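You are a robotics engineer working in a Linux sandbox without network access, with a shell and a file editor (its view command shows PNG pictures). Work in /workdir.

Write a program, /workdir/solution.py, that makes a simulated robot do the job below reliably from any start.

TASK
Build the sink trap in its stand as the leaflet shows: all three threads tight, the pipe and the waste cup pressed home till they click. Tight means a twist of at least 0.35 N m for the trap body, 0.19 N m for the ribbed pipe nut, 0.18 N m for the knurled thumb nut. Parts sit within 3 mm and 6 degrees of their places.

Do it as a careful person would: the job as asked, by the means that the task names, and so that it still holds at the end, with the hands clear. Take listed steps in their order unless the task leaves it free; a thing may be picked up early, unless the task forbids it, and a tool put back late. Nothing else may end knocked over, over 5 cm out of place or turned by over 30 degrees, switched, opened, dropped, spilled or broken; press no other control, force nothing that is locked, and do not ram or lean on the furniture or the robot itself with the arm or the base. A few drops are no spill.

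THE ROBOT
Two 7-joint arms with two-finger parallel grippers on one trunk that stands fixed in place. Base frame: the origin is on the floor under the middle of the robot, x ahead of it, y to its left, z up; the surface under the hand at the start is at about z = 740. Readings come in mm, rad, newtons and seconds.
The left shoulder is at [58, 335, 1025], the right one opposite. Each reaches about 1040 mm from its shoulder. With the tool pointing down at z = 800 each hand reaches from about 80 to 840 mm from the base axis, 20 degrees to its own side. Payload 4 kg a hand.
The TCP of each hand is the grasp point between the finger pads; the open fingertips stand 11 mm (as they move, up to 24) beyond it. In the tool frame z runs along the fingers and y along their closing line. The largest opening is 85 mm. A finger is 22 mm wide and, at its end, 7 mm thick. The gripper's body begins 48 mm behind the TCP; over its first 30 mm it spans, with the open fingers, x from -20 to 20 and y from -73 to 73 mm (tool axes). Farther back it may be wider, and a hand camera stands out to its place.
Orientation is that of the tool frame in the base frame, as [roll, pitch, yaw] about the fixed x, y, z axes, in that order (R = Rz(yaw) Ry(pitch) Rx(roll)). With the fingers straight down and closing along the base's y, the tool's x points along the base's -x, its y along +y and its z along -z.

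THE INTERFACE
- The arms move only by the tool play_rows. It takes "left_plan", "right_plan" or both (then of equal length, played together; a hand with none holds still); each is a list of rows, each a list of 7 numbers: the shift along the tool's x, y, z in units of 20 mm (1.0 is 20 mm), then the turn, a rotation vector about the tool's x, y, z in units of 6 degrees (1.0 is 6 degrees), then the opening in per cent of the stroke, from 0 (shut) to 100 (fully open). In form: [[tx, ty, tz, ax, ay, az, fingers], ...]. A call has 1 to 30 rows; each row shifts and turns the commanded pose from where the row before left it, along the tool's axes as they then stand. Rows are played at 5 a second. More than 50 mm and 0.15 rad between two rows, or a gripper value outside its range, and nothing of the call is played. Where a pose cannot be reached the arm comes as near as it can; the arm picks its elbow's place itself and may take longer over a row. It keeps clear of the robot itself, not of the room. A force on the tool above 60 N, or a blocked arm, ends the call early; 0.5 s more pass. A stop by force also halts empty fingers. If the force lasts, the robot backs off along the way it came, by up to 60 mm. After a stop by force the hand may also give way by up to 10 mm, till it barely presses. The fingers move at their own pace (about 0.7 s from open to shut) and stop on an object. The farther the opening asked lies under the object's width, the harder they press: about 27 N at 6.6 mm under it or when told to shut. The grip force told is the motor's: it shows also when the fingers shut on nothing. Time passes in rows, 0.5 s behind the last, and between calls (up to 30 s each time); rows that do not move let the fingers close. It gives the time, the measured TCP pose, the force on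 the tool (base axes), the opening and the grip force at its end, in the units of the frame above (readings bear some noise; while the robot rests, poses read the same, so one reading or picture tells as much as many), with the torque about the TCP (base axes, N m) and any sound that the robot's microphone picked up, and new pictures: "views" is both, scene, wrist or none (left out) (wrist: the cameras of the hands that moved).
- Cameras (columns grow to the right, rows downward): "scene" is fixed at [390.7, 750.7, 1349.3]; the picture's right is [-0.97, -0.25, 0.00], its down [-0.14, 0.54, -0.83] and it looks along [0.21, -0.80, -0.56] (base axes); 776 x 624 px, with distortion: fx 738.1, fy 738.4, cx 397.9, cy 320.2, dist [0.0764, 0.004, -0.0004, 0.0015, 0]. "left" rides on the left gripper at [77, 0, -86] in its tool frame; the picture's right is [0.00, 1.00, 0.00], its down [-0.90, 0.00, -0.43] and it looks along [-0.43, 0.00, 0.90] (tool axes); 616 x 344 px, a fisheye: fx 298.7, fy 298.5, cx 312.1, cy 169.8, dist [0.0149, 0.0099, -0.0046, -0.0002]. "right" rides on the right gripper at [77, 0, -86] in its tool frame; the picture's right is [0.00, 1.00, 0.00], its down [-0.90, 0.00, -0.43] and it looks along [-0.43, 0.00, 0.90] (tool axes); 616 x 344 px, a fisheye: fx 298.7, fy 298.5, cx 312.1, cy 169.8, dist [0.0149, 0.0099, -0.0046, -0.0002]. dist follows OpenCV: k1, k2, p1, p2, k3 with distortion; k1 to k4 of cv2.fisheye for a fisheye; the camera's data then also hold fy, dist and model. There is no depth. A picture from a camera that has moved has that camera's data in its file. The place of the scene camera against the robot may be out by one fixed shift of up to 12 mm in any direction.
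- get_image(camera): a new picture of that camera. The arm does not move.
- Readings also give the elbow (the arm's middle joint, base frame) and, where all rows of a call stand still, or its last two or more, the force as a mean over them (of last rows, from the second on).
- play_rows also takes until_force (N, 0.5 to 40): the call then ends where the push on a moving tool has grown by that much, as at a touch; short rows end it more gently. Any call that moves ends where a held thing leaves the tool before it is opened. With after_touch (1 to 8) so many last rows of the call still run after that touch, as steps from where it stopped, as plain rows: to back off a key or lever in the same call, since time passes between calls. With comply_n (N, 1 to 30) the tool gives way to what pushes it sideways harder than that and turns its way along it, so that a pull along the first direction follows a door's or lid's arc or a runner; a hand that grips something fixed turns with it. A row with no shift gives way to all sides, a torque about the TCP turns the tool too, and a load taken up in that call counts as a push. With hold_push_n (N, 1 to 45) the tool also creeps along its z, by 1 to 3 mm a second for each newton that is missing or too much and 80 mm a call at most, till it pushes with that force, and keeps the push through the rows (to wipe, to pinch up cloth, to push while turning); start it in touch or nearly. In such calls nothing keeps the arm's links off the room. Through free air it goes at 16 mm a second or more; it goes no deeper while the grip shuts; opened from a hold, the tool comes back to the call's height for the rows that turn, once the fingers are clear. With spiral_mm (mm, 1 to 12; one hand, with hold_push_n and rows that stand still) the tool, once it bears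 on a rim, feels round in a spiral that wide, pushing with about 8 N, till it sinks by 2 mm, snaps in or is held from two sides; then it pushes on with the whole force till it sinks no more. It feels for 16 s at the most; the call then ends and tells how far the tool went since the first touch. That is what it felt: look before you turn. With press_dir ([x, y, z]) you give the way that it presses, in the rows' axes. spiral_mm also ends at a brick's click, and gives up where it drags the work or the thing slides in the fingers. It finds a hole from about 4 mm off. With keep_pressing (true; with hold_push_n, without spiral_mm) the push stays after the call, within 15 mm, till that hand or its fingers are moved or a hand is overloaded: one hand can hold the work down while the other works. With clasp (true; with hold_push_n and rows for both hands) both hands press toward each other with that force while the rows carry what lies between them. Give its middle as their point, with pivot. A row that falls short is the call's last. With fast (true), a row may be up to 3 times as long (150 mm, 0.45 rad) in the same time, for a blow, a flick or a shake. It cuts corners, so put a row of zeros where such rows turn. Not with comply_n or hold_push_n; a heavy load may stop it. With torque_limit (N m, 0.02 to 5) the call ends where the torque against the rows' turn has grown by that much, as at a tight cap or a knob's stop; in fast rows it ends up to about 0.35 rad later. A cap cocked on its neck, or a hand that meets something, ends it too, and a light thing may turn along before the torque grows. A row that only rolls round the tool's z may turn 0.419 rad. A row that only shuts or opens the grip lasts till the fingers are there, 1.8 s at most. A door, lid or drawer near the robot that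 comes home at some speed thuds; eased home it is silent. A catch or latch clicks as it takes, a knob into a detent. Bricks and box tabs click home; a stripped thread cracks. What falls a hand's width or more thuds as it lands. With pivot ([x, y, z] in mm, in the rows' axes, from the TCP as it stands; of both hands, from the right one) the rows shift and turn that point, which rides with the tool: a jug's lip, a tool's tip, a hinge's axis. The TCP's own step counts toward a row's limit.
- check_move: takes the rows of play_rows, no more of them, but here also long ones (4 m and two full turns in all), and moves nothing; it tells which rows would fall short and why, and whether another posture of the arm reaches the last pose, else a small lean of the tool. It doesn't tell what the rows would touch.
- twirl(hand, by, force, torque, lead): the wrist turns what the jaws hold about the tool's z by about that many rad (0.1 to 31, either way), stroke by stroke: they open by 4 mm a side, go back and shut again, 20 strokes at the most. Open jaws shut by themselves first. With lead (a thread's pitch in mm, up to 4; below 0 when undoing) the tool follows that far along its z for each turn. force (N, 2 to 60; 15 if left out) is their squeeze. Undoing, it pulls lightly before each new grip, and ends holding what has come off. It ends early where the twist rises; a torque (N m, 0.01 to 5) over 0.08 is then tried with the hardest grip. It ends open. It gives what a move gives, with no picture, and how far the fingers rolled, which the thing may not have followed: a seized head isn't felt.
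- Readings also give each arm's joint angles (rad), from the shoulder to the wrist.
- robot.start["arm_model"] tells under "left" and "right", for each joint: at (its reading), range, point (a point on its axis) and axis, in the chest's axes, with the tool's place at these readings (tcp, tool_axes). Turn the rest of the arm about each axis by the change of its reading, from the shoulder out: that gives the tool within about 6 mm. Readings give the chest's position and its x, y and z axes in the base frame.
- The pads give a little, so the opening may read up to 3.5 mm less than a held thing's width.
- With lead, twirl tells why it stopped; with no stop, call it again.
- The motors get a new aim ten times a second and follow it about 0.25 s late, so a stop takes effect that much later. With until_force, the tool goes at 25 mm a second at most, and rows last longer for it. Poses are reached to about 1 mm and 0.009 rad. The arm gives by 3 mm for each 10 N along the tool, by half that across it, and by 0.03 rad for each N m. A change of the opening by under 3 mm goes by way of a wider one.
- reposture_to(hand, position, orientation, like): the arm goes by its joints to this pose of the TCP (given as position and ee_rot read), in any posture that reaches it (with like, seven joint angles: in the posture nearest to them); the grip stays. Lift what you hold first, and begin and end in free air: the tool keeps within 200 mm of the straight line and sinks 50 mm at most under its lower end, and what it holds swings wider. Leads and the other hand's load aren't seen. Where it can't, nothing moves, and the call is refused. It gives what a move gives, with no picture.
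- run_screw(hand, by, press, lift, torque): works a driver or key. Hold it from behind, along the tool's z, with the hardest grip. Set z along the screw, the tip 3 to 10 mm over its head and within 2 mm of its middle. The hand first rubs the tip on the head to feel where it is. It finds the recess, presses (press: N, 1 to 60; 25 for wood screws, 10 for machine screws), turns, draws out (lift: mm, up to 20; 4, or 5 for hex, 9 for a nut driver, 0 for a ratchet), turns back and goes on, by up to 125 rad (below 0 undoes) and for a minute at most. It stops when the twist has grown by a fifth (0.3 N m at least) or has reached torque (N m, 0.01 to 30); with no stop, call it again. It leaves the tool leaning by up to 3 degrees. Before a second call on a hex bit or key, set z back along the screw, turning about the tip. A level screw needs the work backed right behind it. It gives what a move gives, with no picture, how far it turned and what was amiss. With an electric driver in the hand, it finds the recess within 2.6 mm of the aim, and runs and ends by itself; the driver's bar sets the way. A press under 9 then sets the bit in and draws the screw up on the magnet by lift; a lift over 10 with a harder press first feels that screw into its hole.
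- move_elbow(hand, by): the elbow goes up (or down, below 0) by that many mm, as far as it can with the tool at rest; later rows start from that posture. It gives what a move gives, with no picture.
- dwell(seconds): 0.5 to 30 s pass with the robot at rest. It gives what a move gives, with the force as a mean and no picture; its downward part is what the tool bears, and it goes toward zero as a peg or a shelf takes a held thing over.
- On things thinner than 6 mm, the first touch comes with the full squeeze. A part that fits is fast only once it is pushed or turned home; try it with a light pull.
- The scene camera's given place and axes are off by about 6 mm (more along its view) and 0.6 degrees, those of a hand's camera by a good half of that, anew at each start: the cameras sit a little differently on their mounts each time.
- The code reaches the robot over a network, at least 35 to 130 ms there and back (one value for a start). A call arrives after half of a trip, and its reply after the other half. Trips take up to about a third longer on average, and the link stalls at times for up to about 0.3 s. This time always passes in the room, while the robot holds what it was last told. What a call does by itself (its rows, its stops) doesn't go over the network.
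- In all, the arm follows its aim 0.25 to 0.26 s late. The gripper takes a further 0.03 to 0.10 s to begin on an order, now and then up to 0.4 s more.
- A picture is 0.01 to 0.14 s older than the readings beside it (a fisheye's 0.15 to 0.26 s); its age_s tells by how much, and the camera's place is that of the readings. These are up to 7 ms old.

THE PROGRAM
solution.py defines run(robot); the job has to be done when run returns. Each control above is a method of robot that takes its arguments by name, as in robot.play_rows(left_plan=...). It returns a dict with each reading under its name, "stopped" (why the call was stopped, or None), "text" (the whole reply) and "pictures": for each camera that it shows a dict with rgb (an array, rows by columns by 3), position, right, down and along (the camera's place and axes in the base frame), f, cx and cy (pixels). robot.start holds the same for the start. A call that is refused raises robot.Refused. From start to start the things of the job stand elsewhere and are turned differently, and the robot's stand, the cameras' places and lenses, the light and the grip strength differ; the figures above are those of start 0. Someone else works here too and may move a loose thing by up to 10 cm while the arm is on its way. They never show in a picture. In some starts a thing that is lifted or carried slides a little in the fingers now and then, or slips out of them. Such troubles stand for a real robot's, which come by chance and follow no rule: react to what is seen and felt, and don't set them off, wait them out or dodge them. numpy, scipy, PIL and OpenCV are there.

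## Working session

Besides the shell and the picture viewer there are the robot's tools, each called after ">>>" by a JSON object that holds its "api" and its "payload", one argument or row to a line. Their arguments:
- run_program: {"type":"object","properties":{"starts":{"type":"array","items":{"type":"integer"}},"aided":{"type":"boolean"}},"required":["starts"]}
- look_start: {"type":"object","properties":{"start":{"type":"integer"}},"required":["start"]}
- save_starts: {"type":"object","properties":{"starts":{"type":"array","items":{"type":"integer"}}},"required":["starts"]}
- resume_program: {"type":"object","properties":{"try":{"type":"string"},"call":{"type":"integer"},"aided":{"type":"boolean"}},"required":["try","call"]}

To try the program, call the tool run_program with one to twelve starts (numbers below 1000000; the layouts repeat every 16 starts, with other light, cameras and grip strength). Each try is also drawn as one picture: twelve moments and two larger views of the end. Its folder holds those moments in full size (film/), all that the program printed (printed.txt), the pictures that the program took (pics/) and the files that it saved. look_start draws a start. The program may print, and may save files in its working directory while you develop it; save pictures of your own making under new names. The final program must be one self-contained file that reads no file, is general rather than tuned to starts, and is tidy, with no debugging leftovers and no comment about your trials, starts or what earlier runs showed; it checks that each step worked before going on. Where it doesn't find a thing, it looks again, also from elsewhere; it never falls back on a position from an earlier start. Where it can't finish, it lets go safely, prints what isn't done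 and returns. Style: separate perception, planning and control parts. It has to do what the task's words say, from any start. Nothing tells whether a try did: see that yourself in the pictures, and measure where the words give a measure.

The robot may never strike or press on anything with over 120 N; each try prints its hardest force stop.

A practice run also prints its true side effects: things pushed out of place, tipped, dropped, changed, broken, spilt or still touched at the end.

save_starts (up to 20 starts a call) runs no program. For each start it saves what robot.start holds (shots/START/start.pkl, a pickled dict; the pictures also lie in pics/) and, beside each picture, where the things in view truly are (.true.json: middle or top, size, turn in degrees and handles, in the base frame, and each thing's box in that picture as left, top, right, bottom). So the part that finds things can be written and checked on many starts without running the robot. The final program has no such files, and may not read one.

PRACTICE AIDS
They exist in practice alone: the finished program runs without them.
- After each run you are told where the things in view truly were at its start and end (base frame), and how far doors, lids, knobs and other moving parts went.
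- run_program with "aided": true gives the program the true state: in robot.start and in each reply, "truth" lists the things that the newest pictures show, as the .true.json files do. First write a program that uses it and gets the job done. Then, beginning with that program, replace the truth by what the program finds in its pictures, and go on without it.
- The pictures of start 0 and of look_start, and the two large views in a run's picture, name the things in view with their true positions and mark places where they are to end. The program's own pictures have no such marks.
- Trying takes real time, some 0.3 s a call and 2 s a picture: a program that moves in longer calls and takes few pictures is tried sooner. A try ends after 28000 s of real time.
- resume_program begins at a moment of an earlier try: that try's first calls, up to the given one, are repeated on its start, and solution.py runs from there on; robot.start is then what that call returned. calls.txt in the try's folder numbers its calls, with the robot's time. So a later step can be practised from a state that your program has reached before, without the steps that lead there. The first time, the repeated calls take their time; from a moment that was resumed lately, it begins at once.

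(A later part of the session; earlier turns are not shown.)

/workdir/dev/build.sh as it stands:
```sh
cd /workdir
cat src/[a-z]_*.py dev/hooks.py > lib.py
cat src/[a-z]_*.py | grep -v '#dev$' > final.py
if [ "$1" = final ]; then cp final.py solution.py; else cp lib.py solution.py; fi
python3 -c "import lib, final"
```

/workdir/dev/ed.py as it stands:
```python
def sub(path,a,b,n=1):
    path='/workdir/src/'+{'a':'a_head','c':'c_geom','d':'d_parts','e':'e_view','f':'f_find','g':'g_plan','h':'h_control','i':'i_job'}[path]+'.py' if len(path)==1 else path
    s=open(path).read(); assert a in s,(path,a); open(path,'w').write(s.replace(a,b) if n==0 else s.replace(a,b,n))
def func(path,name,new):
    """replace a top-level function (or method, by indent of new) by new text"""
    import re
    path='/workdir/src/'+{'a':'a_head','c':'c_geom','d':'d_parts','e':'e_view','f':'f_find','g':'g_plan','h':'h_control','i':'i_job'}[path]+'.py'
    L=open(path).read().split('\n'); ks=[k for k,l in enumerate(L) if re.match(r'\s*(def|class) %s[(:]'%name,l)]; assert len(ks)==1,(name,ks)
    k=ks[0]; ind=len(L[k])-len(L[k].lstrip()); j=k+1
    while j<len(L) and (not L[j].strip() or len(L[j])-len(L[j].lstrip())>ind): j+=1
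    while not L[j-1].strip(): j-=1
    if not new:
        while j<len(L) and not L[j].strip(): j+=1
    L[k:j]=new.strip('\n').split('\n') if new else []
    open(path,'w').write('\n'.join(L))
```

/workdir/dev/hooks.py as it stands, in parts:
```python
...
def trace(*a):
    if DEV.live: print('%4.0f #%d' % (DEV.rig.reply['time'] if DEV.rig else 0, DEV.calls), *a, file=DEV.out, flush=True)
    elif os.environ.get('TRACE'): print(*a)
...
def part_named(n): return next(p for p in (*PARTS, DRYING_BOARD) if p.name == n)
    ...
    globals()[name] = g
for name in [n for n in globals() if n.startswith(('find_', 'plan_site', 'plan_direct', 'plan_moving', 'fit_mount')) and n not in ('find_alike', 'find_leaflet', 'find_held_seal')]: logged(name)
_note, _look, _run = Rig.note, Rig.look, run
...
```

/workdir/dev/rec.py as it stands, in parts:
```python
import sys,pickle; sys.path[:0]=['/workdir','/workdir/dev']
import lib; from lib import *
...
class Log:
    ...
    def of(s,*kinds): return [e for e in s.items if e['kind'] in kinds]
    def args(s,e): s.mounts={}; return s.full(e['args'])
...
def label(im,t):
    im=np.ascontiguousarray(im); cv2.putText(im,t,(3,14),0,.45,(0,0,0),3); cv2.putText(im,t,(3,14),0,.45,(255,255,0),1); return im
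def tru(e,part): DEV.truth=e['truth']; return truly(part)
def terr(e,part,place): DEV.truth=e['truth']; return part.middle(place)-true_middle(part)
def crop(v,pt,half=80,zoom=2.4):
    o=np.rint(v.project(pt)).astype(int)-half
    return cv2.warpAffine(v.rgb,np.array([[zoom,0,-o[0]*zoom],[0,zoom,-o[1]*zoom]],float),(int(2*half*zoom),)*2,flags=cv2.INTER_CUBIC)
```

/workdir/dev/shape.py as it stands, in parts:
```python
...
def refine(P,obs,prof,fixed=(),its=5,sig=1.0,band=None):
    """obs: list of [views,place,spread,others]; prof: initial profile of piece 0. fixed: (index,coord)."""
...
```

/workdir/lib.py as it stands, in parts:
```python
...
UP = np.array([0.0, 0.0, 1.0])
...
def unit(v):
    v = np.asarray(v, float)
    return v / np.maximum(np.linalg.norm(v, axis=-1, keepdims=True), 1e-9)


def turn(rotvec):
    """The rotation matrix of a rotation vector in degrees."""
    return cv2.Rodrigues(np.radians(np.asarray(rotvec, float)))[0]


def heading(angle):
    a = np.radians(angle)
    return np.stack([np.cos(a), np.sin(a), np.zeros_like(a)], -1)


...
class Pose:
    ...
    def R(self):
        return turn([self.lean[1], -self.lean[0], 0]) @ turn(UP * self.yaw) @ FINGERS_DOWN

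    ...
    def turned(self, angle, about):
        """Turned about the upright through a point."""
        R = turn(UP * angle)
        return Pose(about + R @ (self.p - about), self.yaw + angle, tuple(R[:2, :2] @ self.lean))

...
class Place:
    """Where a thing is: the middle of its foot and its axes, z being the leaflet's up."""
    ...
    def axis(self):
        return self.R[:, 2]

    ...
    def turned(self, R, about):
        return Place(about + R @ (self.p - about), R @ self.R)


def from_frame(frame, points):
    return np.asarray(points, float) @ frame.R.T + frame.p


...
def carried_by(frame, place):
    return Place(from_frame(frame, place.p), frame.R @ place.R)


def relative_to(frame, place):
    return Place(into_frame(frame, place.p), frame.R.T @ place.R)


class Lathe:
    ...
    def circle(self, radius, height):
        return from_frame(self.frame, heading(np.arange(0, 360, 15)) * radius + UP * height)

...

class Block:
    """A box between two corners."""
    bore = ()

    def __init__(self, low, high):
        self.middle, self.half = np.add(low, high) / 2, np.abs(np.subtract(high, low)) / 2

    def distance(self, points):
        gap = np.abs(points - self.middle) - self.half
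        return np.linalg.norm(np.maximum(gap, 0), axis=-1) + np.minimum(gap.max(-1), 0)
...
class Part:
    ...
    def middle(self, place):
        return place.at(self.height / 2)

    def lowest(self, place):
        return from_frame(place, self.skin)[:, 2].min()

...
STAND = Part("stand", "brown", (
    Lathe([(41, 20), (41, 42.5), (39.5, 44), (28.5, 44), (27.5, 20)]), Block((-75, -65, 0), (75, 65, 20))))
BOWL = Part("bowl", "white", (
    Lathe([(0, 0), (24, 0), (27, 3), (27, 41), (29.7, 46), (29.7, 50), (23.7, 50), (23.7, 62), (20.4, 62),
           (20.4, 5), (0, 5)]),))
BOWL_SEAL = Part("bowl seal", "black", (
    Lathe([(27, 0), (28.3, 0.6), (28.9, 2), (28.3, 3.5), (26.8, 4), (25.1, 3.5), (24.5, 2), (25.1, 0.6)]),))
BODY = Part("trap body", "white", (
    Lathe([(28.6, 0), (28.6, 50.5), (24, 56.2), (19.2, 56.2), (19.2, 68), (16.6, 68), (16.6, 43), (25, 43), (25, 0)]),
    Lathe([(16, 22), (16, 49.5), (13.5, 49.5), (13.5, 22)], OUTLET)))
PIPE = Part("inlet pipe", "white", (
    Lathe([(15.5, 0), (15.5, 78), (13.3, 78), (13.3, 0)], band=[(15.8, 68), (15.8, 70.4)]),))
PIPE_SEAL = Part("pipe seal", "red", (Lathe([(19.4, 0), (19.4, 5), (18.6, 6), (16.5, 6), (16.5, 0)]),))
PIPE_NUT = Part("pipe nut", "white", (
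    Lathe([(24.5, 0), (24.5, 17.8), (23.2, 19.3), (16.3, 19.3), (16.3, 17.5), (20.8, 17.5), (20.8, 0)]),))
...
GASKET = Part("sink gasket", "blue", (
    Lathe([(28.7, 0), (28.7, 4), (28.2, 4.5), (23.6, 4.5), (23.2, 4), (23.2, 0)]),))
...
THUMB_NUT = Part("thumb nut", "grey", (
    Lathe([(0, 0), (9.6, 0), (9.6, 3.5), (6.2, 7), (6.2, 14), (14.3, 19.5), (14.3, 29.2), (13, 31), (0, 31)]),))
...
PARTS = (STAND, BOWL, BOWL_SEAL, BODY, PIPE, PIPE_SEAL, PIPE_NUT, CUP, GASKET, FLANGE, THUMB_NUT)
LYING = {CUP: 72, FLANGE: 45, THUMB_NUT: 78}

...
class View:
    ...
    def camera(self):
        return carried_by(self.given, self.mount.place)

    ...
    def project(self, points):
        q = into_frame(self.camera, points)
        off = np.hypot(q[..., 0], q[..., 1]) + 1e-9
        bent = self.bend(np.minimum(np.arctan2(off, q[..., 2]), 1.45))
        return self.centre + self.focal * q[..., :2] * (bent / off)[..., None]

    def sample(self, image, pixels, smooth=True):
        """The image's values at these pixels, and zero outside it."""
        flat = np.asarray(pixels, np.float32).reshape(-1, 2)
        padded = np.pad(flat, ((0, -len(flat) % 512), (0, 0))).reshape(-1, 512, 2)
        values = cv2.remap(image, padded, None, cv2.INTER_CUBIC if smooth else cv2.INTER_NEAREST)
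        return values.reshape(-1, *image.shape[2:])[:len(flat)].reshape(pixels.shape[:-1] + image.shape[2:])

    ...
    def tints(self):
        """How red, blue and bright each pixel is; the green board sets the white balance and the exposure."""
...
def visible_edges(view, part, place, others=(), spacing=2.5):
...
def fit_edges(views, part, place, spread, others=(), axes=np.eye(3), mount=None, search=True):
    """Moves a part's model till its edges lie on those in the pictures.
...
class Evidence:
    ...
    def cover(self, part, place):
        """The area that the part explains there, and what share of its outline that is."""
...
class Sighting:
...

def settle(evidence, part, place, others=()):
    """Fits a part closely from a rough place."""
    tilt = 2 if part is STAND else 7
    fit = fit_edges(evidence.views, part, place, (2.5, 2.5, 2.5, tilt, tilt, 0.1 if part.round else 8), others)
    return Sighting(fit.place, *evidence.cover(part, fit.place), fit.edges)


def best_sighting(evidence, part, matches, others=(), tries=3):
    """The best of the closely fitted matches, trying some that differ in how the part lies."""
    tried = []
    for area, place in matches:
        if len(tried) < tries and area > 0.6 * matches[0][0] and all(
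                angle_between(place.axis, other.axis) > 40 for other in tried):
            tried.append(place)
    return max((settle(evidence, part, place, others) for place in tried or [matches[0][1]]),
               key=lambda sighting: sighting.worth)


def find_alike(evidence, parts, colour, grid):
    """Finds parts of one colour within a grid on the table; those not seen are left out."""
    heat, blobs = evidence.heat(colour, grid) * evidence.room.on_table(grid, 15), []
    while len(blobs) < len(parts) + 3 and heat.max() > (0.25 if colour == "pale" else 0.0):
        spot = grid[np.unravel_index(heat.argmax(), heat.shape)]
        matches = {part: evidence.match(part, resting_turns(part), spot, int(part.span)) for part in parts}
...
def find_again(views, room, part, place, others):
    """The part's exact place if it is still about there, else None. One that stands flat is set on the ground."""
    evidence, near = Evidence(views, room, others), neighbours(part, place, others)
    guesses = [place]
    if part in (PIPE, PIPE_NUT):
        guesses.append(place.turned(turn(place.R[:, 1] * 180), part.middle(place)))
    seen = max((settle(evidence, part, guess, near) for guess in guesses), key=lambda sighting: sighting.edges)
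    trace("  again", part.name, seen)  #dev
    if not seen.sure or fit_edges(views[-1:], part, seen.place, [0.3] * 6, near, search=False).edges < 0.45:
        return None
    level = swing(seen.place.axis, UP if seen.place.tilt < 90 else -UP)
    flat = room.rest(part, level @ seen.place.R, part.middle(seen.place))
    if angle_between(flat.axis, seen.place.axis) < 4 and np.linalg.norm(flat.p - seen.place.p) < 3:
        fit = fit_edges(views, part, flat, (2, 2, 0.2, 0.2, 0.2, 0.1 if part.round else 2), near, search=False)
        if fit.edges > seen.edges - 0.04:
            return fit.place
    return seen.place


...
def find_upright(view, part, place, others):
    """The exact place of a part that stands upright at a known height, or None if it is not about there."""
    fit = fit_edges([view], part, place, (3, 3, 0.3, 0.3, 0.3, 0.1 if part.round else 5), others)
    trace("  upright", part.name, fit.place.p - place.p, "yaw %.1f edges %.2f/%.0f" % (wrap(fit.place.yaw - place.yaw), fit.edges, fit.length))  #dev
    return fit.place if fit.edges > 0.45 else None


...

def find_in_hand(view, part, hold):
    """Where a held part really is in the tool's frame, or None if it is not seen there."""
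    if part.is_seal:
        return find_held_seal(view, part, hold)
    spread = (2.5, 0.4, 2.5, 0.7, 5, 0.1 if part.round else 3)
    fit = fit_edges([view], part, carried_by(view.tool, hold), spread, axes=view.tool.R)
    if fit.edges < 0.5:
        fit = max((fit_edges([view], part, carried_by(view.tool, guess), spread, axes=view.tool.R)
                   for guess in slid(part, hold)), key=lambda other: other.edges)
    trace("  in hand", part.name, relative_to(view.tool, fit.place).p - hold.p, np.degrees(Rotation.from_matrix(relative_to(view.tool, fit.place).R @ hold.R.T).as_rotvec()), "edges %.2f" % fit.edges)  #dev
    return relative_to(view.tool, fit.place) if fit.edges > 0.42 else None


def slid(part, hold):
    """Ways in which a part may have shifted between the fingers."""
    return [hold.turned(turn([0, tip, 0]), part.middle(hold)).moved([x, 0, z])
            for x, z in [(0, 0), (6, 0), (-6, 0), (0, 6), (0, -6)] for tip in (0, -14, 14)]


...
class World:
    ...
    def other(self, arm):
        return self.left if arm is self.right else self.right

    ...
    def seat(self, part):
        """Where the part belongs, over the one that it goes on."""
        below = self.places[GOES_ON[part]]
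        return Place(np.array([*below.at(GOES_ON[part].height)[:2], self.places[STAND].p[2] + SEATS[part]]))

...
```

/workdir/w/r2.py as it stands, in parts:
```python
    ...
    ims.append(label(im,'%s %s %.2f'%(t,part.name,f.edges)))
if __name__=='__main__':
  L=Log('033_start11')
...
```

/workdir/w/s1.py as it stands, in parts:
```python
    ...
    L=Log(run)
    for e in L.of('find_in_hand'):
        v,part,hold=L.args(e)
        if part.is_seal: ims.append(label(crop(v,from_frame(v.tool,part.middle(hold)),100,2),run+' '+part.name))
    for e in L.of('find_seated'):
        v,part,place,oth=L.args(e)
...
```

```bash
cd /workdir; cat > w/e1.py <<'E'
import sys; sys.path[:0]=['/workdir/dev']
from ed import *
sub('c','''class Block:
''','''class Squashed:
    """A solid, shrunk along its y axis."""

    def __init__(self, solid, share):
        self.solid, self.scale = solid, np.array([1, share, 1])
        self.hulls = [hull * self.scale for hull in solid.hulls]

    def distance(self, points):
        return self.solid.distance(points / self.scale)

    def edges(self, eye, spacing):
        return [column * self.scale for column in self.solid.edges(eye / self.scale, spacing)]


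class Block:
''')
sub('d','''    def lowest(self, place):''','''    def flipped(self, place):
        return place.turned(turn(place.R[:, 1] * 180), self.middle(place))

    def lowest(self, place):''')
func('f','find_held_seal','')
func('f','find_seated','''
def find_seal(view, seal, seat, rim, others):
    """Where a seal lies that was let go over a tube: on its seat, or caught on the rim by one side; else None."""
    rise = min((rim - seat.p[2]) / 2, 0.28 * seal.radius)
    tilt = np.degrees(np.arcsin(rise / seal.radius))
    guesses = [Place(seat.p + heading(low) * 2 + UP * (rim - rise - seat.p[2]), turn(heading(low + 90) * tilt))
               for low in np.arange(0, 360, 60)]
    seated, *caught = (fit_edges([view], seal, guess, (1.5, 1.5, 1.5, 3, 3, 0.1), others) for guess in [seat, *guesses])
    fit = max(seated, *(other for other in caught if other.edges > seated.edges + 0.03), seated, key=lambda f: f.edges)
    trace("  seal", seal.name, "seated %.2f" % seated.edges, seated.place.p - seat.p, "t%.1f" % seated.place.tilt, "best %.2f" % fit.edges, fit.place.p - seat.p, "t%.1f" % fit.place.tilt)  #dev
    return fit.place if fit.edges > 0.5 else None
''')
sub('f','''    fit = max(seated, *(other for other in caught if other.edges > seated.edges + 0.03), seated, key=lambda f: f.edges)
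''','''    fit = better(seated, caught)
''')
sub('f','''def find_seal(''','''def better(fit, rivals):
    """The fit, unless a rival is clearly better."""
    rival = max(rivals, key=lambda other: other.edges)
    return rival if rival.edges > fit.edges + 0.04 else fit


def find_seal(''')
func('f','find_in_hand','''
def find_in_hand(view, part, hold):
    """Where a held part really is in the tool's frame, or None if it is not seen there."""
    def fit_from(guess, slack):
        spread = (2.5 * slack, 0.4, (0.7 if part.is_seal else 2.5) * slack, 0.7, 5 * slack, 0.1 if part.round else 3)
        return fit_edges([view], shape, carried_by(view.tool, guess), spread, axes=view.tool.R, search=slack > 0.5)

    shape = part
    if part.is_seal:
        shape = replace(part, pieces=(Squashed(part.pieces[0], SQUASHED),))
        across = unit(np.cross([0, 1, 0], hold.axis))
        hold = Place(hold.p, np.array([across, np.cross(hold.axis, across), hold.axis]).T)
    fit = fit_from(hold, 0.3)
    first = fit.edges  #dev
    fit = better(fit, [fit_from(guess, 1) for guess in ([hold] if fit.edges > 0.55 else slid(part, hold))])
    trace("  in hand", part.name, relative_to(view.tool, fit.place).p - hold.p, np.degrees(Rotation.from_matrix(relative_to(view.tool, fit.place).R @ hold.R.T).as_rotvec()), "edges %.2f -> %.2f" % (first, fit.edges))  #dev
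    return relative_to(view.tool, fit.place) if fit.edges > 0.36 else None
''')
sub('d','LYING = {','SQUASHED = 0.45  # the share of its width that a seal keeps in shut fingers\nLYING = {')
func('f','settle','''
def settle(evidence, part, place, others=()):
    """Fits a part closely from a rough place."""
    tilt = 2 if part is STAND else 7
    spread = (2.5, 2.5, 2.5, tilt, tilt, 0.1 if part.round else 8)
    fit = fit_edges(evidence.views, part, place, spread, others)
    if part is PIPE and band_darkness(evidence.views, part.flipped(fit.place)) > band_darkness(evidence.views, fit.place):
        fit = fit_edges(evidence.views, part, part.flipped(fit.place), spread, others)
    return Sighting(fit.place, *evidence.cover(part, fit.place), fit.edges)


def band_darkness(views, place):
    """How much darker the pipe is where its black band should be than to both sides of that."""
    (radius, low), (_, high) = PIPE.pieces[0].band
    out, total = heading(np.arange(0, 360, 10)), 0.0
    points = from_frame(place, out[:, None] * radius + UP * np.linspace(low - 5, high + 5, 17)[:, None])
    for view in views:
        pixels = view.project(points[(unit(view.camera.p - points[:, 8]) * (out @ place.R.T)).sum(1) > 0.35])
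        if len(pixels):
            light = view.sample(view.tints[2], pixels)[view.sample(view.usable, pixels, False).all(1)]
            total += (np.minimum(light[:, :4].max(1), light[:, -4:].max(1)) - light[:, 4:-4].min(1)).sum()
    return total
''')
sub('f','''    guesses = [place]
    if part in (PIPE, PIPE_NUT):
        guesses.append(place.turned(turn(place.R[:, 1] * 180), part.middle(place)))
''','''    guesses = [place, part.flipped(place)] if part is PIPE_NUT else [place]
''')
sub('f','''if not seen.sure or fit_edges(views[-1:], part, seen.place, [0.3] * 6, near, search=False).edges < 0.45:''','''if min(seen.edges, fit_edges(views[-1:], part, seen.place, [0.3] * 6, near, search=False).edges) < 0.4:''')
sub('f','return fit.place if fit.edges > 0.45 else None','return fit.place if fit.edges > 0.36 else None')
E
python3 w/e1.py; sh dev/build.sh; cat > w/s2.py <<'E'
import sys; sys.path[:0]=['/workdir/dev']
from rec import *
import os; os.environ['TRACE']='1'
for run in ('033_start0','033_start7','033_start11'):
    L=Log(run); print('---',run)
    for e in L.of('find_in_hand')[:14]:
        v,part,hold=L.args(e); h=find_in_hand(v,part,hold)
        if h: print('      err',terr(e,part,carried_by(v.tool,h)),'before',terr(e,part,carried_by(v.tool,hold)),tru(e,part))
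    for e in L.of('find_seated'):
        v,part,place,oth=L.args(e)
        if part.is_seal:
            rim=place.p[2]+{BOWL_SEAL:12,PIPE_SEAL:54.5,GASKET:3}[part]
            find_seal(v,part,place,rim,oth); print('      ',tru(e,part))
E
time python3 w/s2.py
```

```text
--- 033_start0
  in hand stand [ 0.1 -0.4  1. ] [ 0.3 -0.2  1.5] edges 0.58 -> 0.58
      err [ 1.   0.3 -1.5] before [ 0.7  0.2 -0.5] T(557 1 z782-827 t0 y-92)
  in hand bowl [-0.4 -0.4 -0. ] [-0.2 -0.1 -0. ] edges 0.51 -> 0.51
      err [ 0.8 -0.2  0.5] before [ 0.8 -0.8  0.5] T(515 29 z817-880 t0 y35)
  in hand bowl seal [-0.9 -0.4 -0.1] [-0.2  0.1 -0. ] edges 0.64 -> 0.64
      err [ 0.9 -0.3  0.4] before [ 1.5 -1.   0.3] T(512 27 z856-861 t0 y-106)
  in hand trap body [ 0.1 -0.3 -0.2] [ 0.1 -0.2 -0.4] edges 0.58 -> 0.58
      err [ 0.9 -0.3 -0.3] before [ 0.5 -0.5 -0.6] T(511 25 z853-922 t1 y-19)
  in hand inlet pipe [-0.6 -0.4  0.4] [ 0.2 -1.1  0. ] edges 0.47 -> 0.47
      err [-0.3  0.3 -1. ] before [-0.5  0.  -1. ] T(373 142 z775-854 t2 y-84)
  in hand inlet pipe [ 1.5 -0.6 -3.7] [ 0.  -0.6  0. ] edges 0.49 -> 0.54
      err [ 2.9 -1.3  3.9] before [ 1.  -0.9  0.2] T(510 27 z913-991 t0 y-173)
  in hand pipe seal [0.1 0.3 0. ] [ 0.  -0.7 -0. ] edges 0.70 -> 0.70
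      err [ 1.6  0.4 -0.2] before [ 1.3  0.7 -0.2] T(512 -29 z967-974 t1 y-60)
  in hand pipe nut [-0.1  0.   0. ] [-0.1  0.8  0. ] edges 0.55 -> 0.55
      err [0.6 0.4 0.3] before [0.8 0.5 0.3] T(514 -29 z969-988 t0 y-52)
  in hand waste cup [ 0.  -0.2 -0.1] [-0.3  0.1 -0. ] edges 0.62 -> 0.62
      err [ 1.5  0.7 -0.4] before [ 1.6  0.4 -0.5] T(669 -181 z783-833 t1 y94)
  in hand waste cup [-0.2  0.4  0. ] [ 0.1  0.1 -0. ] edges 0.67 -> 0.67
      err [0.8 0.3 0.3] before [0.8 0.8 0.3] T(515 -31 z968-1016 t0 y125)
  in hand sink gasket [-0.4  0.1 -0.1] [-0.  -0.9 -0. ] edges 0.64 -> 0.64
      err [ 0.6  0.9 -0.2] before [ 0.9  1.2 -0.3] T(512 -27 z1000-1004 t0 y-60)
  in hand waste flange [-0.5  0.2 -0. ] [ 0.2  0.5 -0. ] edges 0.69 -> 0.69
      err [ 1.4  0.1 -0.8] before [ 1.7  0.6 -0.9] T(514 -31 z1001-1018 t1 y61)
  in hand thumb nut [-2.6 -0.2  2.6] [-0.1 -2.3 -0. ] edges 0.47 -> 0.65
      err [ 0.4 -0.  -3.4] before [ 1.2 -0.8 -0.1] T(514 28 z1002-1033 t0 y110)
  seal bowl seal seated 0.57 [-0.   0.1  0.7] t1.0 best 0.86 [-0.2  0.1  5.6] t11.2
       T(560 -3 z815-835 t13 y-106)
  seal pipe seal seated 0.83 [-0.5  0.2  0.2] t1.0 best 0.83 [-0.5  0.2  0.2] t1.0
       T(560 -1 z889-895 t0 y-65)
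  seal sink gasket seated 0.87 [0.5 0.2 0.7] t1.0 best 0.87 [0.5 0.2 0.7] t1.0
       T(562 -1 z967-972 t0 y-59)
--- 033_start7
  in hand stand [ 0.3 -0.3  0.9] [ 0.3 -0.  -1.3] edges 0.52 -> 0.52
      err [-0.2 -0.1 -1.2] before [ 0.  -0.5 -0.3] T(427 -119 z776-822 t0 y-89)
  in hand bowl [0.5 0.4 0.3] [-0.   0.2 -0. ] edges 0.52 -> 0.52
      err [-0.3 -0.4 -0.4] before [-0.3  0.1 -0.2] T(389 -83 z807-869 t0 y101)
  in hand bowl seal [-0.5  0.1 -0.1] [ 0.  -2.1  0. ] edges 0.76 -> 0.76
      err [-1.5  0.7 -0.9] before [-1.1  0.6 -1. ] T(386 -80 z848-856 t3 y-121)
  in hand trap body [-1.   0.9 -0.4] [-0.6 -0.1  4.2] edges 0.50 -> 0.57
      err [-0.8 -0.6 -0.1] before [ 0.1 -1.2 -0.5] T(397 -70 z845-914 t1 y-47)
  in hand inlet pipe [0.3 0.2 0. ] [-0.2  0.2 -0. ] edges 0.56 -> 0.56
      err [-1.   0.4  0.2] before [-1.1  0.6  0.2] T(386 -82 z907-985 t1 y-51)
  in hand pipe seal [-0.  -0.2 -0. ] [-0. -3. -0.] edges 0.57 -> 0.62
      err [-1.1 -0.7  0.1] before [-1.1 -0.9  0. ] T(378 -147 z963-969 t0 y-60)
  in hand pipe nut [-0.  -0.4  0.2] [ 0.1 -0.6 -0. ] edges 0.59 -> 0.59
      err [-0.6 -0.6 -0.1] before [-0.5 -1.   0.1] T(376 -147 z960-980 t0 y-86)
  in hand pipe nut [-0.2 -0.1 -0.1] [ 0.  0. -0.] edges 0.59 -> 0.59
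      err [-1.   0.1  0.2] before [-0.8  0.1  0.1] T(377 -147 z961-981 t1 y-86)
  in hand pipe nut [-0.4  0.1 -0.2] [-0.1 -0.1  0. ] edges 0.60 -> 0.60
      err [-1.9 -0.2 -0.4] before [-1.7  0.  -0.6] T(377 -146 z962-982 t1 y-86)
  in hand pipe nut [ 0.5 -0.1  0.1] [-0.1 -0.   0. ] edges 0.59 -> 0.59
      err [-1.  -0.6 -0.2] before [-1.3 -1.  -0.1] T(377 -148 z962-982 t1 y-86)
  in hand waste cup [-0.4 -0.4  0.2] [-0.2  0.2  0. ] edges 0.66 -> 0.66
      err [-1.2 -0.7  0.1] before [-0.6 -0.9  0.4] T(377 -145 z963-1011 t0 y-24)
  in hand sink gasket [-0.2 -0.1 -0. ] [0.1 0.2 0. ] edges 0.58 -> 0.58
      err [-1.5 -0.5 -0.9] before [-1.3 -0.5 -0.9] T(378 -145 z991-1001 t5 y-61)
  in hand waste flange [-0.6 -0.4 -0. ] [-0.2  0.3  0. ] edges 0.67 -> 0.67
      err [-1.9 -0.8 -0.4] before [-1.1 -0.8 -0.4] T(375 -147 z993-1009 t1 y118)
  in hand waste flange [-0. -0. -0.] [-0.  -0.1 -0. ] edges 0.68 -> 0.68
      err [-1.6 -0.9 -1.1] before [-1.5 -0.9 -1.1] T(377 -145 z994-1010 t1 y118)
  seal bowl seal seated 0.89 [ 0.   0.5 -0.3] t1.0 best 0.89 [ 0.   0.5 -0.3] t1.0
       T(425 -120 z810-814 t0 y-122)
  seal pipe seal seated 0.39 [-1.2 -1.4  0.1] t0.3 best 0.81 [ 0.2 -0.3 48.7] t16.3
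       T(424 -120 z923-943 t17 y-59)
  seal sink gasket seated 0.74 [1.8 5.3 2.7] t2.5 best 0.74 [1.8 5.3 2.7] t2.5
       T(427 -115 z958-971 t6 y-52)
--- 033_start11
  in hand bowl [ 0.3 -0.  -0.2] [-0.1 -0.2 -0. ] edges 0.51 -> 0.51
      err [ 1.  -0.3  0.1] before [ 0.5 -0.2 -0.1] T(477 43 z819-881 t0 y-31)
  in hand bowl seal [-0.6 -0.6 -0.1] [-0.  -1.2 -0. ] edges 0.74 -> 0.74
      err [ 1.1  0.  -0.9] before [ 1.3 -0.8 -1. ] T(479 43 z856-861 t1 y-106)
  in hand trap body [ 0.5 -0.1  0. ] [ 0.   0.7 -0.5] edges 0.60 -> 0.60
      err [ 0.4 -0.1 -0.7] before [ 0.4 -0.1 -0.7] T(480 42 z855-924 t1 y-101)
  in hand inlet pipe [ 0.5 -0.   0.3] [-0.2  0.3 -0. ] edges 0.49 -> 0.49
      err [ 1.4 -0.4  0.2] before [ 1.  -0.4  0.5] T(480 46 z912-991 t1 y169)
  in hand pipe seal [ 3.1  0.3 -5.8] [-0.1  2.8 -0. ] edges 0.41 -> 0.55
      err [4.3 1.7 6. ] before [1.6 0.6 0.3] T(479 -8 z970-977 t1 y-60)
  in hand pipe nut [-0.2  0.6 -0.1] [-0.2 -1.2 -0. ] edges 0.43 -> 0.43
      err [2.1 0.7 0.9] before [1.8 1.2 0.9] T(480 -11 z966-986 t1 y1)
  in hand pipe nut [0.  0.3 0.1] [-0.2 -0.  -0. ] edges 0.44 -> 0.44
      err [2.1 0.1 1.2] before [1.9 0.3 1.3] T(478 -10 z967-987 t1 y1)
  in hand pipe nut [-0.3  0.  -0.1] [ 0.  -0.5 -0. ] edges 0.22 -> 0.22
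  in hand pipe nut [-1.   0.2 -0.6] [-0.1 -0.6 -0. ] edges 0.21 -> 0.21
  in hand pipe nut [-0.4 -0.6 -0. ] [ 0.  -0.4  0. ] edges 0.20 -> 0.20
  in hand pipe nut [-0.3  0.1 -0.2] [ 0.  -0.3 -0. ] edges 0.22 -> 0.22
  in hand pipe nut [-0.9  0.3 -0.5] [-0.1 -0.6 -0. ] edges 0.21 -> 0.21
  in hand pipe nut [-0.6 -0.6 -0.3] [ 0.  -0.4  0. ] edges 0.19 -> 0.19
  in hand pipe nut [-0.3 -0.1 -0.2] [ 0.1 -0.6 -0. ] edges 0.22 -> 0.22
  seal bowl seal seated 0.87 [ 0.1  0.2 -0.2] t0.2 best 0.87 [ 0.1  0.2 -0.2] t0.2
       T(526 17 z817-821 t0 y-107)
  seal pipe seal seated 0.65 [-0.4 -0.3  0.2] t1.3 best 0.65 [-0.4 -0.3  0.2] t1.3
       T(526 18 z889-895 t0 y-65)
real	0m16.851s
user	0m32.049s
sys	0m0.340s
```

```bash
cd /workdir; cat w/r2.py | head -30; cat dev/shape.py; cat > w/s3.py <<'E'
import sys; sys.path[:0]=['/workdir/dev']
from rec import *
def ov(v,part,place,others=(),half=70,zoom=3.6):
    pt=part.middle(place); o=np.rint(v.project(pt)).astype(int)-half
    im=crop(v,pt,half,zoom).copy(); E=visible_edges(v,part,place,others,2.0)
    for p in E.pixels: cv2.circle(im,tuple(np.int32((p-o)*zoom*16)),14,(255,0,255),-1,cv2.LINE_AA,4)
    return im
if __name__=='__main__':
  ims=[]
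  for run,k in (('033_start0',5),('033_start0',12),('033_start11',4),('033_start11',5),('033_start0',1),('033_start0',3)):
    L=Log(run); e=L.of('find_in_hand')[k]; v,part,hold=L.args(e)
    if part.is_seal:
        part=replace(part,pieces=(Squashed(part.pieces[0],SQUASHED),)); a=unit(np.cross([0,1,0],hold.axis)); hold=Place(hold.p,np.array([a,np.cross(hold.axis,a),hold.axis]).T)
    f=fit_edges([v],part,carried_by(v.tool,hold),(.7,.4,.3,.5,1,.1),axes=v.tool.R,search=False)
    ims.append(label(ov(v,part,f.place,half=50 if part.radius<20 else 100,zoom=5 if part.radius<20 else 2.5),run+part.name+' %.2f'%f.edges))
  cv2.imwrite('w/o.png',np.vstack([np.hstack(ims[k:k+3]) for k in (0,3)])[...,::-1])
E
python3 w/s3.py
```

```text
import sys; sys.path[:0]=['dev']
from rec import *
ims=[]
def show(v,part,pl,oth=(),half=110,t=''):
    f=fit_edges([v],part,pl,[1.5,1.5,1.5,2,2,1],oth,search=False); pl=f.place
    E=visible_edges(v,part,pl,oth); o,s=edge_peaks(v,E,part.colour,3); a=agreement(o,s,np.zeros(len(o)),.8).max(1)/E.weights
    z=190/half; c=np.rint(v.project(part.middle(pl))).astype(int)-half
    im=cv2.warpAffine(v.rgb,np.array([[z,0,-c[0]*z],[0,z,-c[1]*z]],float),(380,380),flags=cv2.INTER_CUBIC)
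    for q,k in zip((E.pixels-c)*z,a): cv2.circle(im,tuple(np.rint(q*16).astype(int)),18,(0,255,0) if k>.5 else (255,160,0) if k>.2 else (255,0,0),-1,cv2.LINE_AA,4)
    ims.append(label(im,'%s %s %.2f'%(t,part.name,f.edges)))
if __name__=='__main__':
  L=Log('033_start11')
  e=L.of('find_again')[0]; V,room,part,pl,oth=L.args(e)
  for v in V: show(v,part,pl,half=170)
  for e in L.of('find_in_hand')[:7]:
    v,part,hold=L.args(e)
    if not part.is_seal: show(v,part,carried_by(v.tool,hold),half=90)
  L=Log('033_start3'); e=L.of('find_upright')[0]; v,part,pl,oth=L.args(e); show(v,part,pl,oth,half=170)
  L=Log('033_start0')
  e=[e for e in L.of('find_again') if e['args'][2][1]=='inlet pipe'][0]; V,room,part,pl,oth=L.args(e)
  pl=pl.turned(turn(pl.R[:,1]*180),part.middle(pl))
  for v in V: show(v,part,pl,half=70)
  for e in [e for e in L.of('find_in_hand') if e['args'][1][1]=='inlet pipe']:
    v,part,hold=L.args(e); show(v,part,carried_by(v.tool,hold),half=90)
  mont(ims,4,'w/a.png')
from data import *
def refine(P,obs,prof,fixed=(),its=5,sig=1.0,band=None):
    """obs: list of [views,place,spread,others]; prof: initial profile of piece 0. fixed: (index,coord)."""
    prof=np.array(prof,float); p0=prof.copy(); n=len(prof); band=None if band is None else np.array(band,float)
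    for it in range(its):
        Q=Part(P.name,P.colour,(Lathe(prof,band=() if band is None else band),*P.pieces[1:]))
        m=2*n+2; H=np.zeros((m,m)); g=np.zeros(m); sc=[]
        for o in obs:
            f=fit_edges(o[0],Q,o[1],o[2],o[3],search=True); sc.append(f.edges); o[4:]=[f.place]
            A=[];B=[];y=[];W=[]
            for v in o[0]:
                E=visible_edges(v,Q,f.place,o[3]); 
                if not len(E.points): continue
                off,st=edge_peaks(v,E,Q.colour,5); R=edge_rates(v,E,Q.middle(f.place),np.eye(3))
                w=agreement(off,st,np.zeros(len(off)),[2,1.6,1.3,1.1,1,1,1,1][it]); tot=w.sum(1); aim=(w*off).sum(1)/(tot+1e-9)
                q=into_frame(f.place,E.points); rh=np.c_[np.hypot(q[:,0],q[:,1]),q[:,2]]; rad=unit(q*[1,1,0])@f.place.R.T
                pr=np.c_[(R[:,:3]*rad).sum(1),R[:,:3]@f.place.axis]; J=np.zeros((len(q),m))
                a=prof; d=np.roll(prof,-1,0)-prof; t=np.clip(((rh[:,None]-a)*d).sum(-1)/(d*d).sum(-1),0,1); ds=np.linalg.norm(a+t[...,None]*d-rh[:,None],axis=-1); k=ds.argmin(1)
                for i in range(len(q)):
                    if band is not None and abs(band[:,1]-rh[i,1]).min()<1e-3: J[i,2*n+abs(band[:,1]-rh[i,1]).argmin()]=pr[i,1]
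                    elif ds[i,k[i]]<.02:
                        J[i,2*k[i]:2*k[i]+2]+=pr[i]*(1-t[i,k[i]]); k2=(k[i]+1)%n; J[i,2*k2:2*k2+2]+=pr[i]*t[i,k[i]]
                A.append(J);B.append(R);y.append(aim);W.append(np.minimum(tot,1)*.3)
            if not A: continue
            A,B,y,W=map(np.concatenate,(A,B,y,W)); sp=np.array(o[2],float)
            mv=np.r_[Q.middle(f.place)-Q.middle(o[1]),np.degrees(Rotation.from_matrix(f.place.R@o[1].R.T).as_rotvec())]
            C=np.linalg.inv(B.T*W@B+np.diag(sp**-2)); X=A.T*W@B
            H+=A.T*W@A-X@C@X.T; g+=A.T*W@y-X@C@(B.T*W@y-mv/sp**2)
        pri=np.full(m,sig**-2.)
        for i,c in fixed: pri[2*i+c]=1e6
        for i in range(n):
            if p0[i,0]==0: pri[2*i]=1e6
            if p0[i,1] in(0,p0[:,1].max()): pri[2*i+1]=1e6
            j=(i+1)%n
            for c in(0,1):
                if p0[i,c]==p0[j,c]:
                    e=np.zeros(m); e[2*i+c]=1; e[2*j+c]=-1; H+=np.outer(e,e)*1e5
        dx=np.linalg.solve(H+np.diag(pri),g-pri*np.r_[(prof-p0).ravel(),0,0])
        prof=prof+dx[:2*n].reshape(-1,2); prof[p0[:,0]==0,0]=0
        if band is not None: band[:,1]+=dx[-2:]
        print(P.name,it,round(np.mean(sc),3),round(min(sc),2))
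    print([tuple(float(x) for x in r) for r in prof.round(1)],band)
    return QTraceback (most recent call last):
  File "/workdir/w/s3.py", line 15, in <module>
    ims.append(label(ov(v,part,f.place,half=50 if part.radius<20 else 100,zoom=5 if part.radius<20 else 2.5),run+part.name+' %.2f'%f.edges))
                                                  ^^^^^^^^^^^
    val = self.func(instance)
  File "/workdir/lib.py", line 271, in radius
    return self.pieces[0].profile[:, 0].max()
           ^^^^^^^^^^^^^^^^^^^^^^
AttributeError: 'Squashed' object has no attribute 'profile'
```

View /workdir/w/o.png

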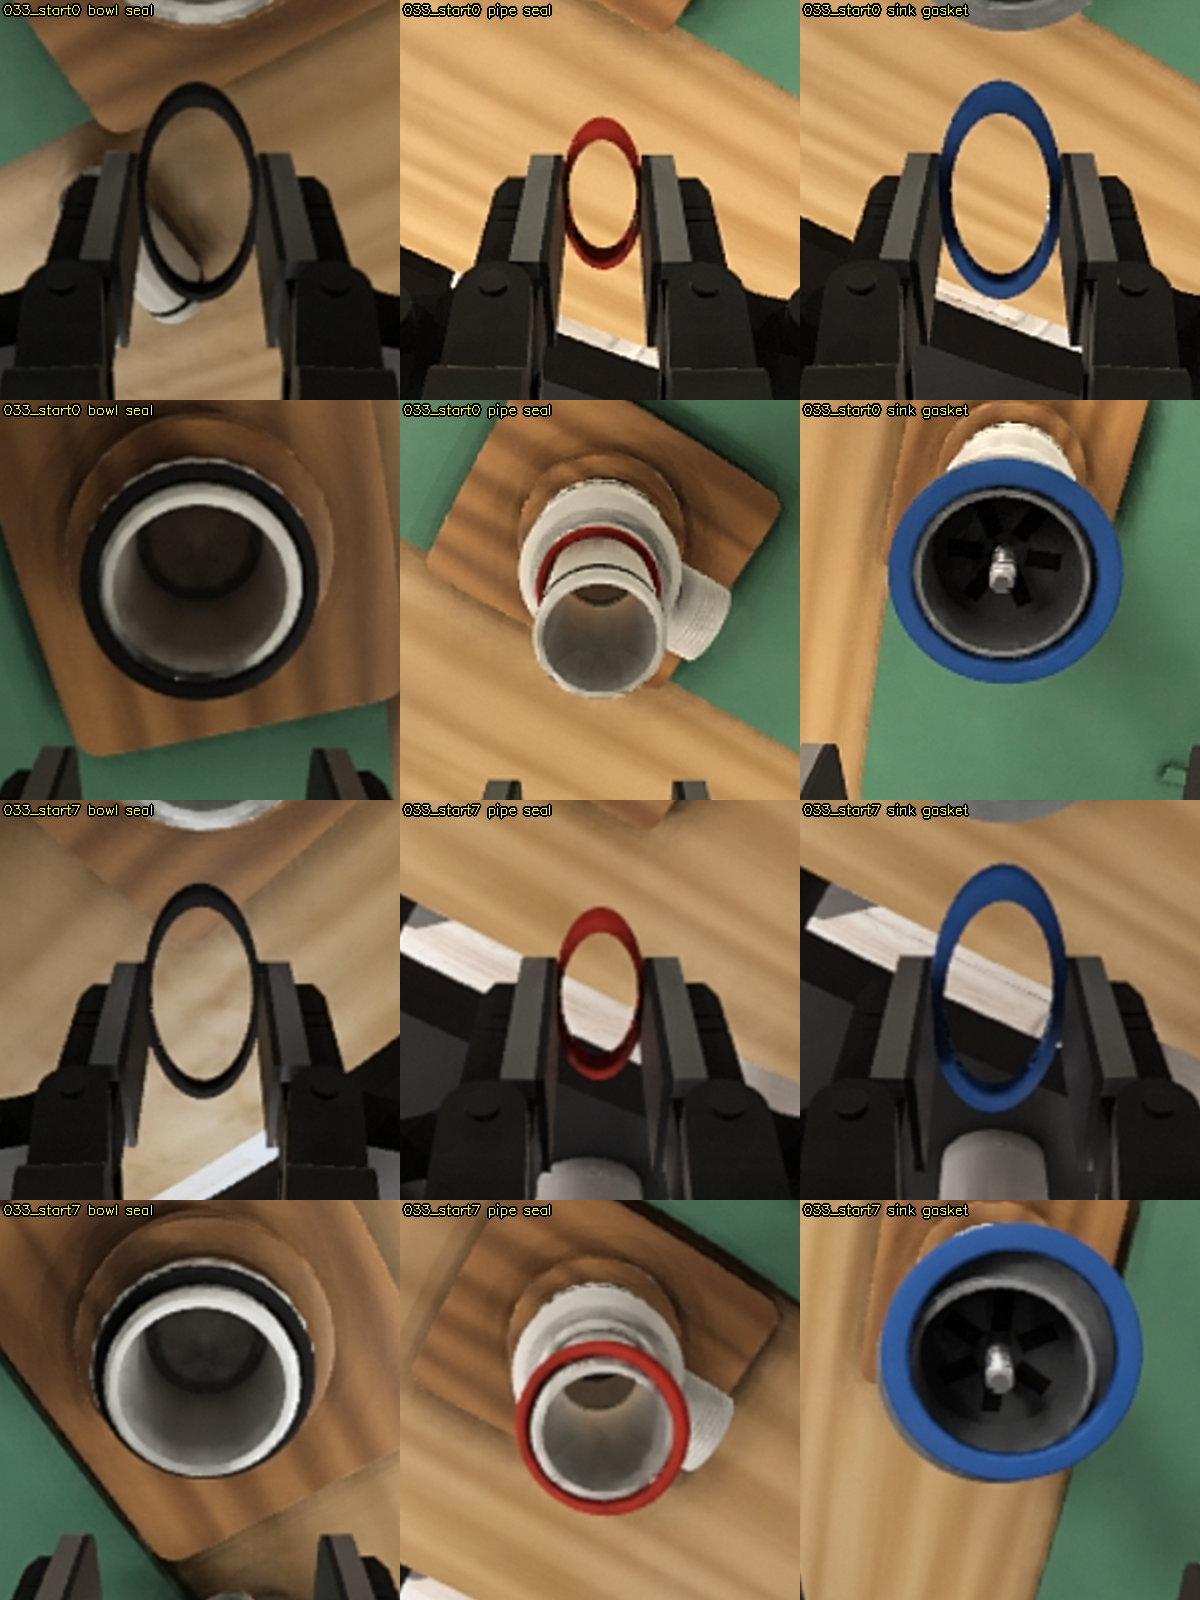

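```bash
cd /workdir; sed -i 's/half=50 if part.radius<20 else 100,zoom=5 if part.radius<20 else 2.5/half=55 if part.span<24 else 100,zoom=400\/110 if part.span<24 else 2/' w/s3.py; python3 w/s3.py && echo ok
```

```text
ok
```

View /workdir/w/o.png

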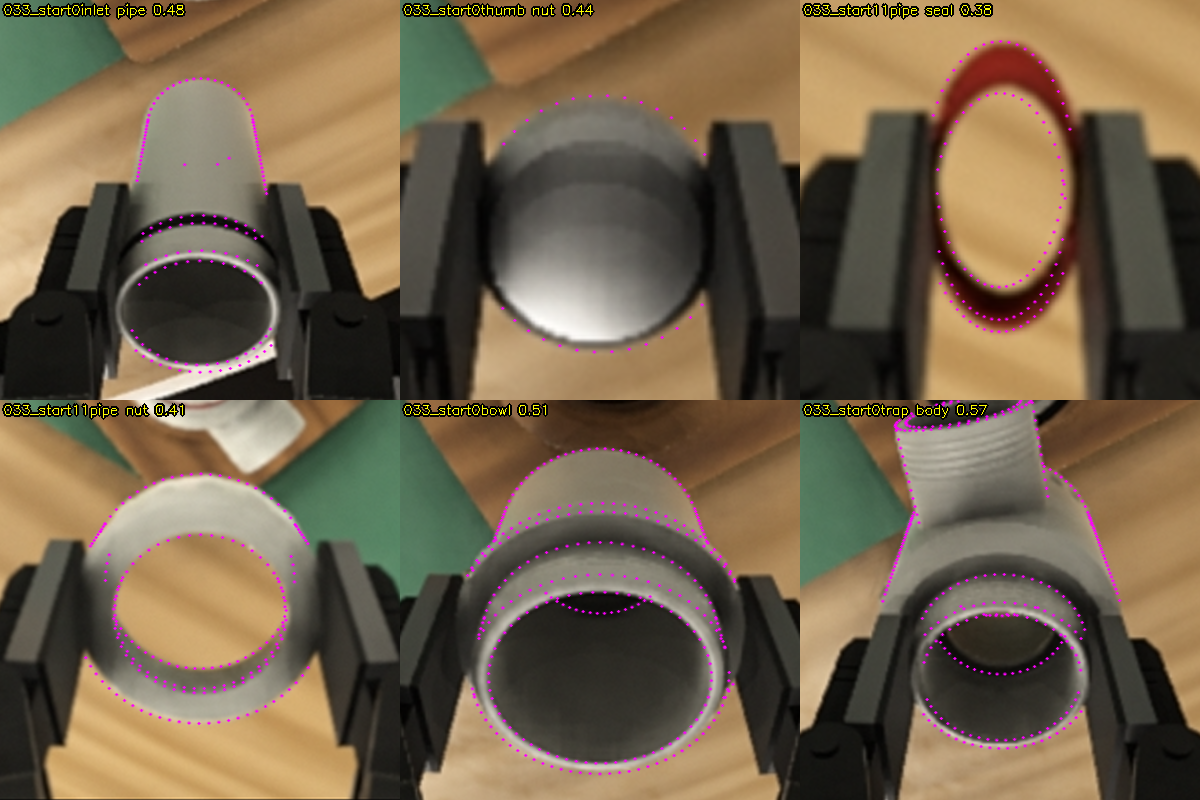

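```bash
cd /workdir; cat > w/s4.py <<'E'
import sys; sys.path[:0]=['/workdir/dev']
from rec import *
import shape; shape.__dict__.update({k:v for k,v in lib.__dict__.items() if not k.startswith('__')})
from multiprocessing import Pool
START={BOWL:[(0, 0), (24, 0), (27, 3), (27, 41), (29.3, 46), (29.3, 50), (23, 50), (23, 59),(22.2,62), (20.8, 62),(20.8, 5), (0, 5)],
 PIPE:[(15.5, 0), (15.5, 78), (14, 78), (14, 0)], THUMB_NUT:[(0, 0), (9.6, 0), (9.6, 3.5), (6.2, 7), (6.2, 14), (13.8, 19.5), (13.8, 29.2), (12.5, 31), (0, 31)],
 BODY:[(28.6, 0), (28.6, 50.5), (24, 56.2), (19.2, 56.2), (19.2, 68), (17.4, 68), (17.4, 43), (25, 43), (25, 0)],
 PIPE_SEAL:[(19.4, 0), (19.4, 5), (18.6, 6), (17, 6), (16.8, 0)]}
def job(name):
    P=part_named(name); obs=[]
    for run in sys.argv[1:]:
        L=Log(run)
        for e in L.items:
            if e['kind'] not in('find_in_hand','find_again','find_upright') or e['out'] is None: continue
            if e['args'][2 if e['kind']=='find_again' else 1][1]!=name: continue
            a=L.args(e); z=.1 if P.round else 2
            if e['kind']=='find_in_hand' and not P.is_seal:
                pl=carried_by(a[0].tool,a[2])
                if np.linalg.norm(terr(e,P,pl))<2.6: obs.append([[a[0]],pl,(.5,.5,.25,1,1,z),()])
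            elif e['kind']=='find_again': obs.append([a[0],L.out(e),(1,1,.3,1,1,z),()])
            elif e['kind']=='find_upright': obs.append([[a[0]],L.out(e),(1,1,.3,.3,.3,z),a[3]])
    import io,contextlib; s=io.StringIO()
    with contextlib.redirect_stdout(s):
        print(name,len(obs),[tuple(map(float,r)) for r in P.pieces[0].profile])
        shape.refine(P,obs[:16],START.get(P,P.pieces[0].profile),its=5,sig=.7,band=P.pieces[0].band or None)
    return s.getvalue()
if __name__=='__main__':
    with Pool(4) as p:
        for r in p.imap(job,[P.name for P in PARTS[1:]]): l=r.split('\n'); print(l[0],l[1][-10:],l[-3][-10:],'\n   ',l[-2])
E
time OMP_NUM_THREADS=1 OPENBLAS_NUM_THREADS=1 python3 w/s4.py 033_start0 033_start7 033_start11
```

```text
bowl 18 [(0.0, 0.0), (24.0, 0.0), (27.0, 3.0), (27.0, 41.0), (29.7, 46.0), (29.7, 50.0), (23.7, 50.0), (23.7, 62.0), (20.4, 62.0), (20.4, 5.0), (0.0, 5.0)] 0.525 0.46 0.712 0.59 
    [(0.0, -0.0), (24.0, -0.0), (27.0, 3.0), (27.0, 41.0), (29.7, 44.7), (29.7, 50.2), (24.0, 50.2), (24.0, 60.5), (22.5, 62.0), (20.4, 62.0), (20.4, 5.4), (0.0, 5.4)] None
bowl seal 3 [(27.0, 0.0), (28.3, 0.6), (28.9, 2.0), (28.3, 3.5), (26.8, 4.0), (25.1, 3.5), (24.5, 2.0), (25.1, 0.6)]  0.801 0.8  0.86 0.85 
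    [(27.0, 0.0), (28.6, 0.5), (28.8, 2.2), (28.6, 3.5), (26.8, 4.0), (25.1, 3.5), (24.4, 2.2), (24.7, 0.6)] None
trap body 27 [(28.6, 0.0), (28.6, 50.5), (24.0, 56.2), (19.2, 56.2), (19.2, 68.0), (16.6, 68.0), (16.6, 43.0), (25.0, 43.0), (25.0, 0.0)] 0.637 0.57  0.71 0.62 
    [(28.8, 0.0), (28.8, 49.5), (24.0, 55.1), (19.0, 55.1), (19.0, 68.0), (16.8, 68.0), (16.8, 42.2), (25.1, 42.2), (25.1, 0.0)] None
inlet pipe 27 [(15.5, 0.0), (15.5, 78.0), (13.3, 78.0), (13.3, 0.0)] 0.561 0.45 15.8 67.9] 
     [15.8 71.3]]
pipe seal 3 [(19.4, 0.0), (19.4, 5.0), (18.6, 6.0), (16.5, 6.0), (16.5, 0.0)]  0.66 0.56 0.755 0.67 
    [(19.4, 0.0), (19.4, 5.6), (18.6, 6.0), (16.4, 6.0), (17.0, -0.0)] None
pipe nut 14 [(24.5, 0.0), (24.5, 17.8), (23.2, 19.3), (16.3, 19.3), (16.3, 17.5), (20.8, 17.5), (20.8, 0.0)] 0.582 0.42 0.593 0.42 
    [(24.6, 0.0), (24.6, 17.6), (23.0, 19.3), (16.4, 19.3), (16.4, 17.2), (20.6, 17.2), (20.6, -0.0)] None
waste cup 16 [(19.4, 0.0), (19.4, 21.5), (28.6, 28.4), (28.6, 40.3), (21.8, 40.3), (21.8, 43.0), (19.9, 43.0), (19.9, 28.0), (15.7, 20.0), (15.7, 0.0)]  0.68 0.54 0.689 0.53 
    [(19.5, -0.0), (19.5, 21.5), (28.5, 28.3), (28.5, 40.1), (21.7, 40.1), (21.7, 43.0), (20.0, 43.0), (20.0, 28.0), (16.0, 19.8), (16.0, 0.0)] None
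sink gasket 2 [(28.7, 0.0), (28.7, 4.0), (28.2, 4.5), (23.6, 4.5), (23.2, 4.0), (23.2, 0.0)] 0.719 0.71 0.757 0.74 
    [(28.6, 0.0), (28.6, 4.2), (28.2, 4.5), (23.0, 4.5), (23.3, 3.6), (23.3, 0.0)] None
waste flange 10 [(0.0, 0.0), (17.0, 0.0), (19.3, 12.0), (29.6, 12.0), (29.6, 13.6), (27.7, 15.0), (18.5, 15.0), (16.8, 12.5), (16.0, 1.8), (0.0, 1.8)]  0.695 0.5 0.723 0.55 
    [(0.0, 0.0), (17.0, 0.0), (19.3, 12.5), (29.6, 12.5), (29.6, 13.6), (27.7, 15.0), (18.5, 15.0), (16.4, 11.9), (16.6, 2.0), (0.0, 2.0)] None
thumb nut 15 [(0.0, 0.0), (9.6, 0.0), (9.6, 3.5), (6.2, 7.0), (6.2, 14.0), (14.3, 19.5), (14.3, 29.2), (13.0, 31.0), (0.0, 31.0)] 0.587 0.39 0.695 0.43 
    [(0.0, 0.0), (9.7, 0.0), (9.7, 3.4), (6.5, 7.0), (6.5, 14.5), (14.3, 19.3), (14.3, 28.7), (12.6, 31.0), (0.0, 31.0)] None
real	0m32.939s
user	0m55.410s
sys	0m1.004s
```

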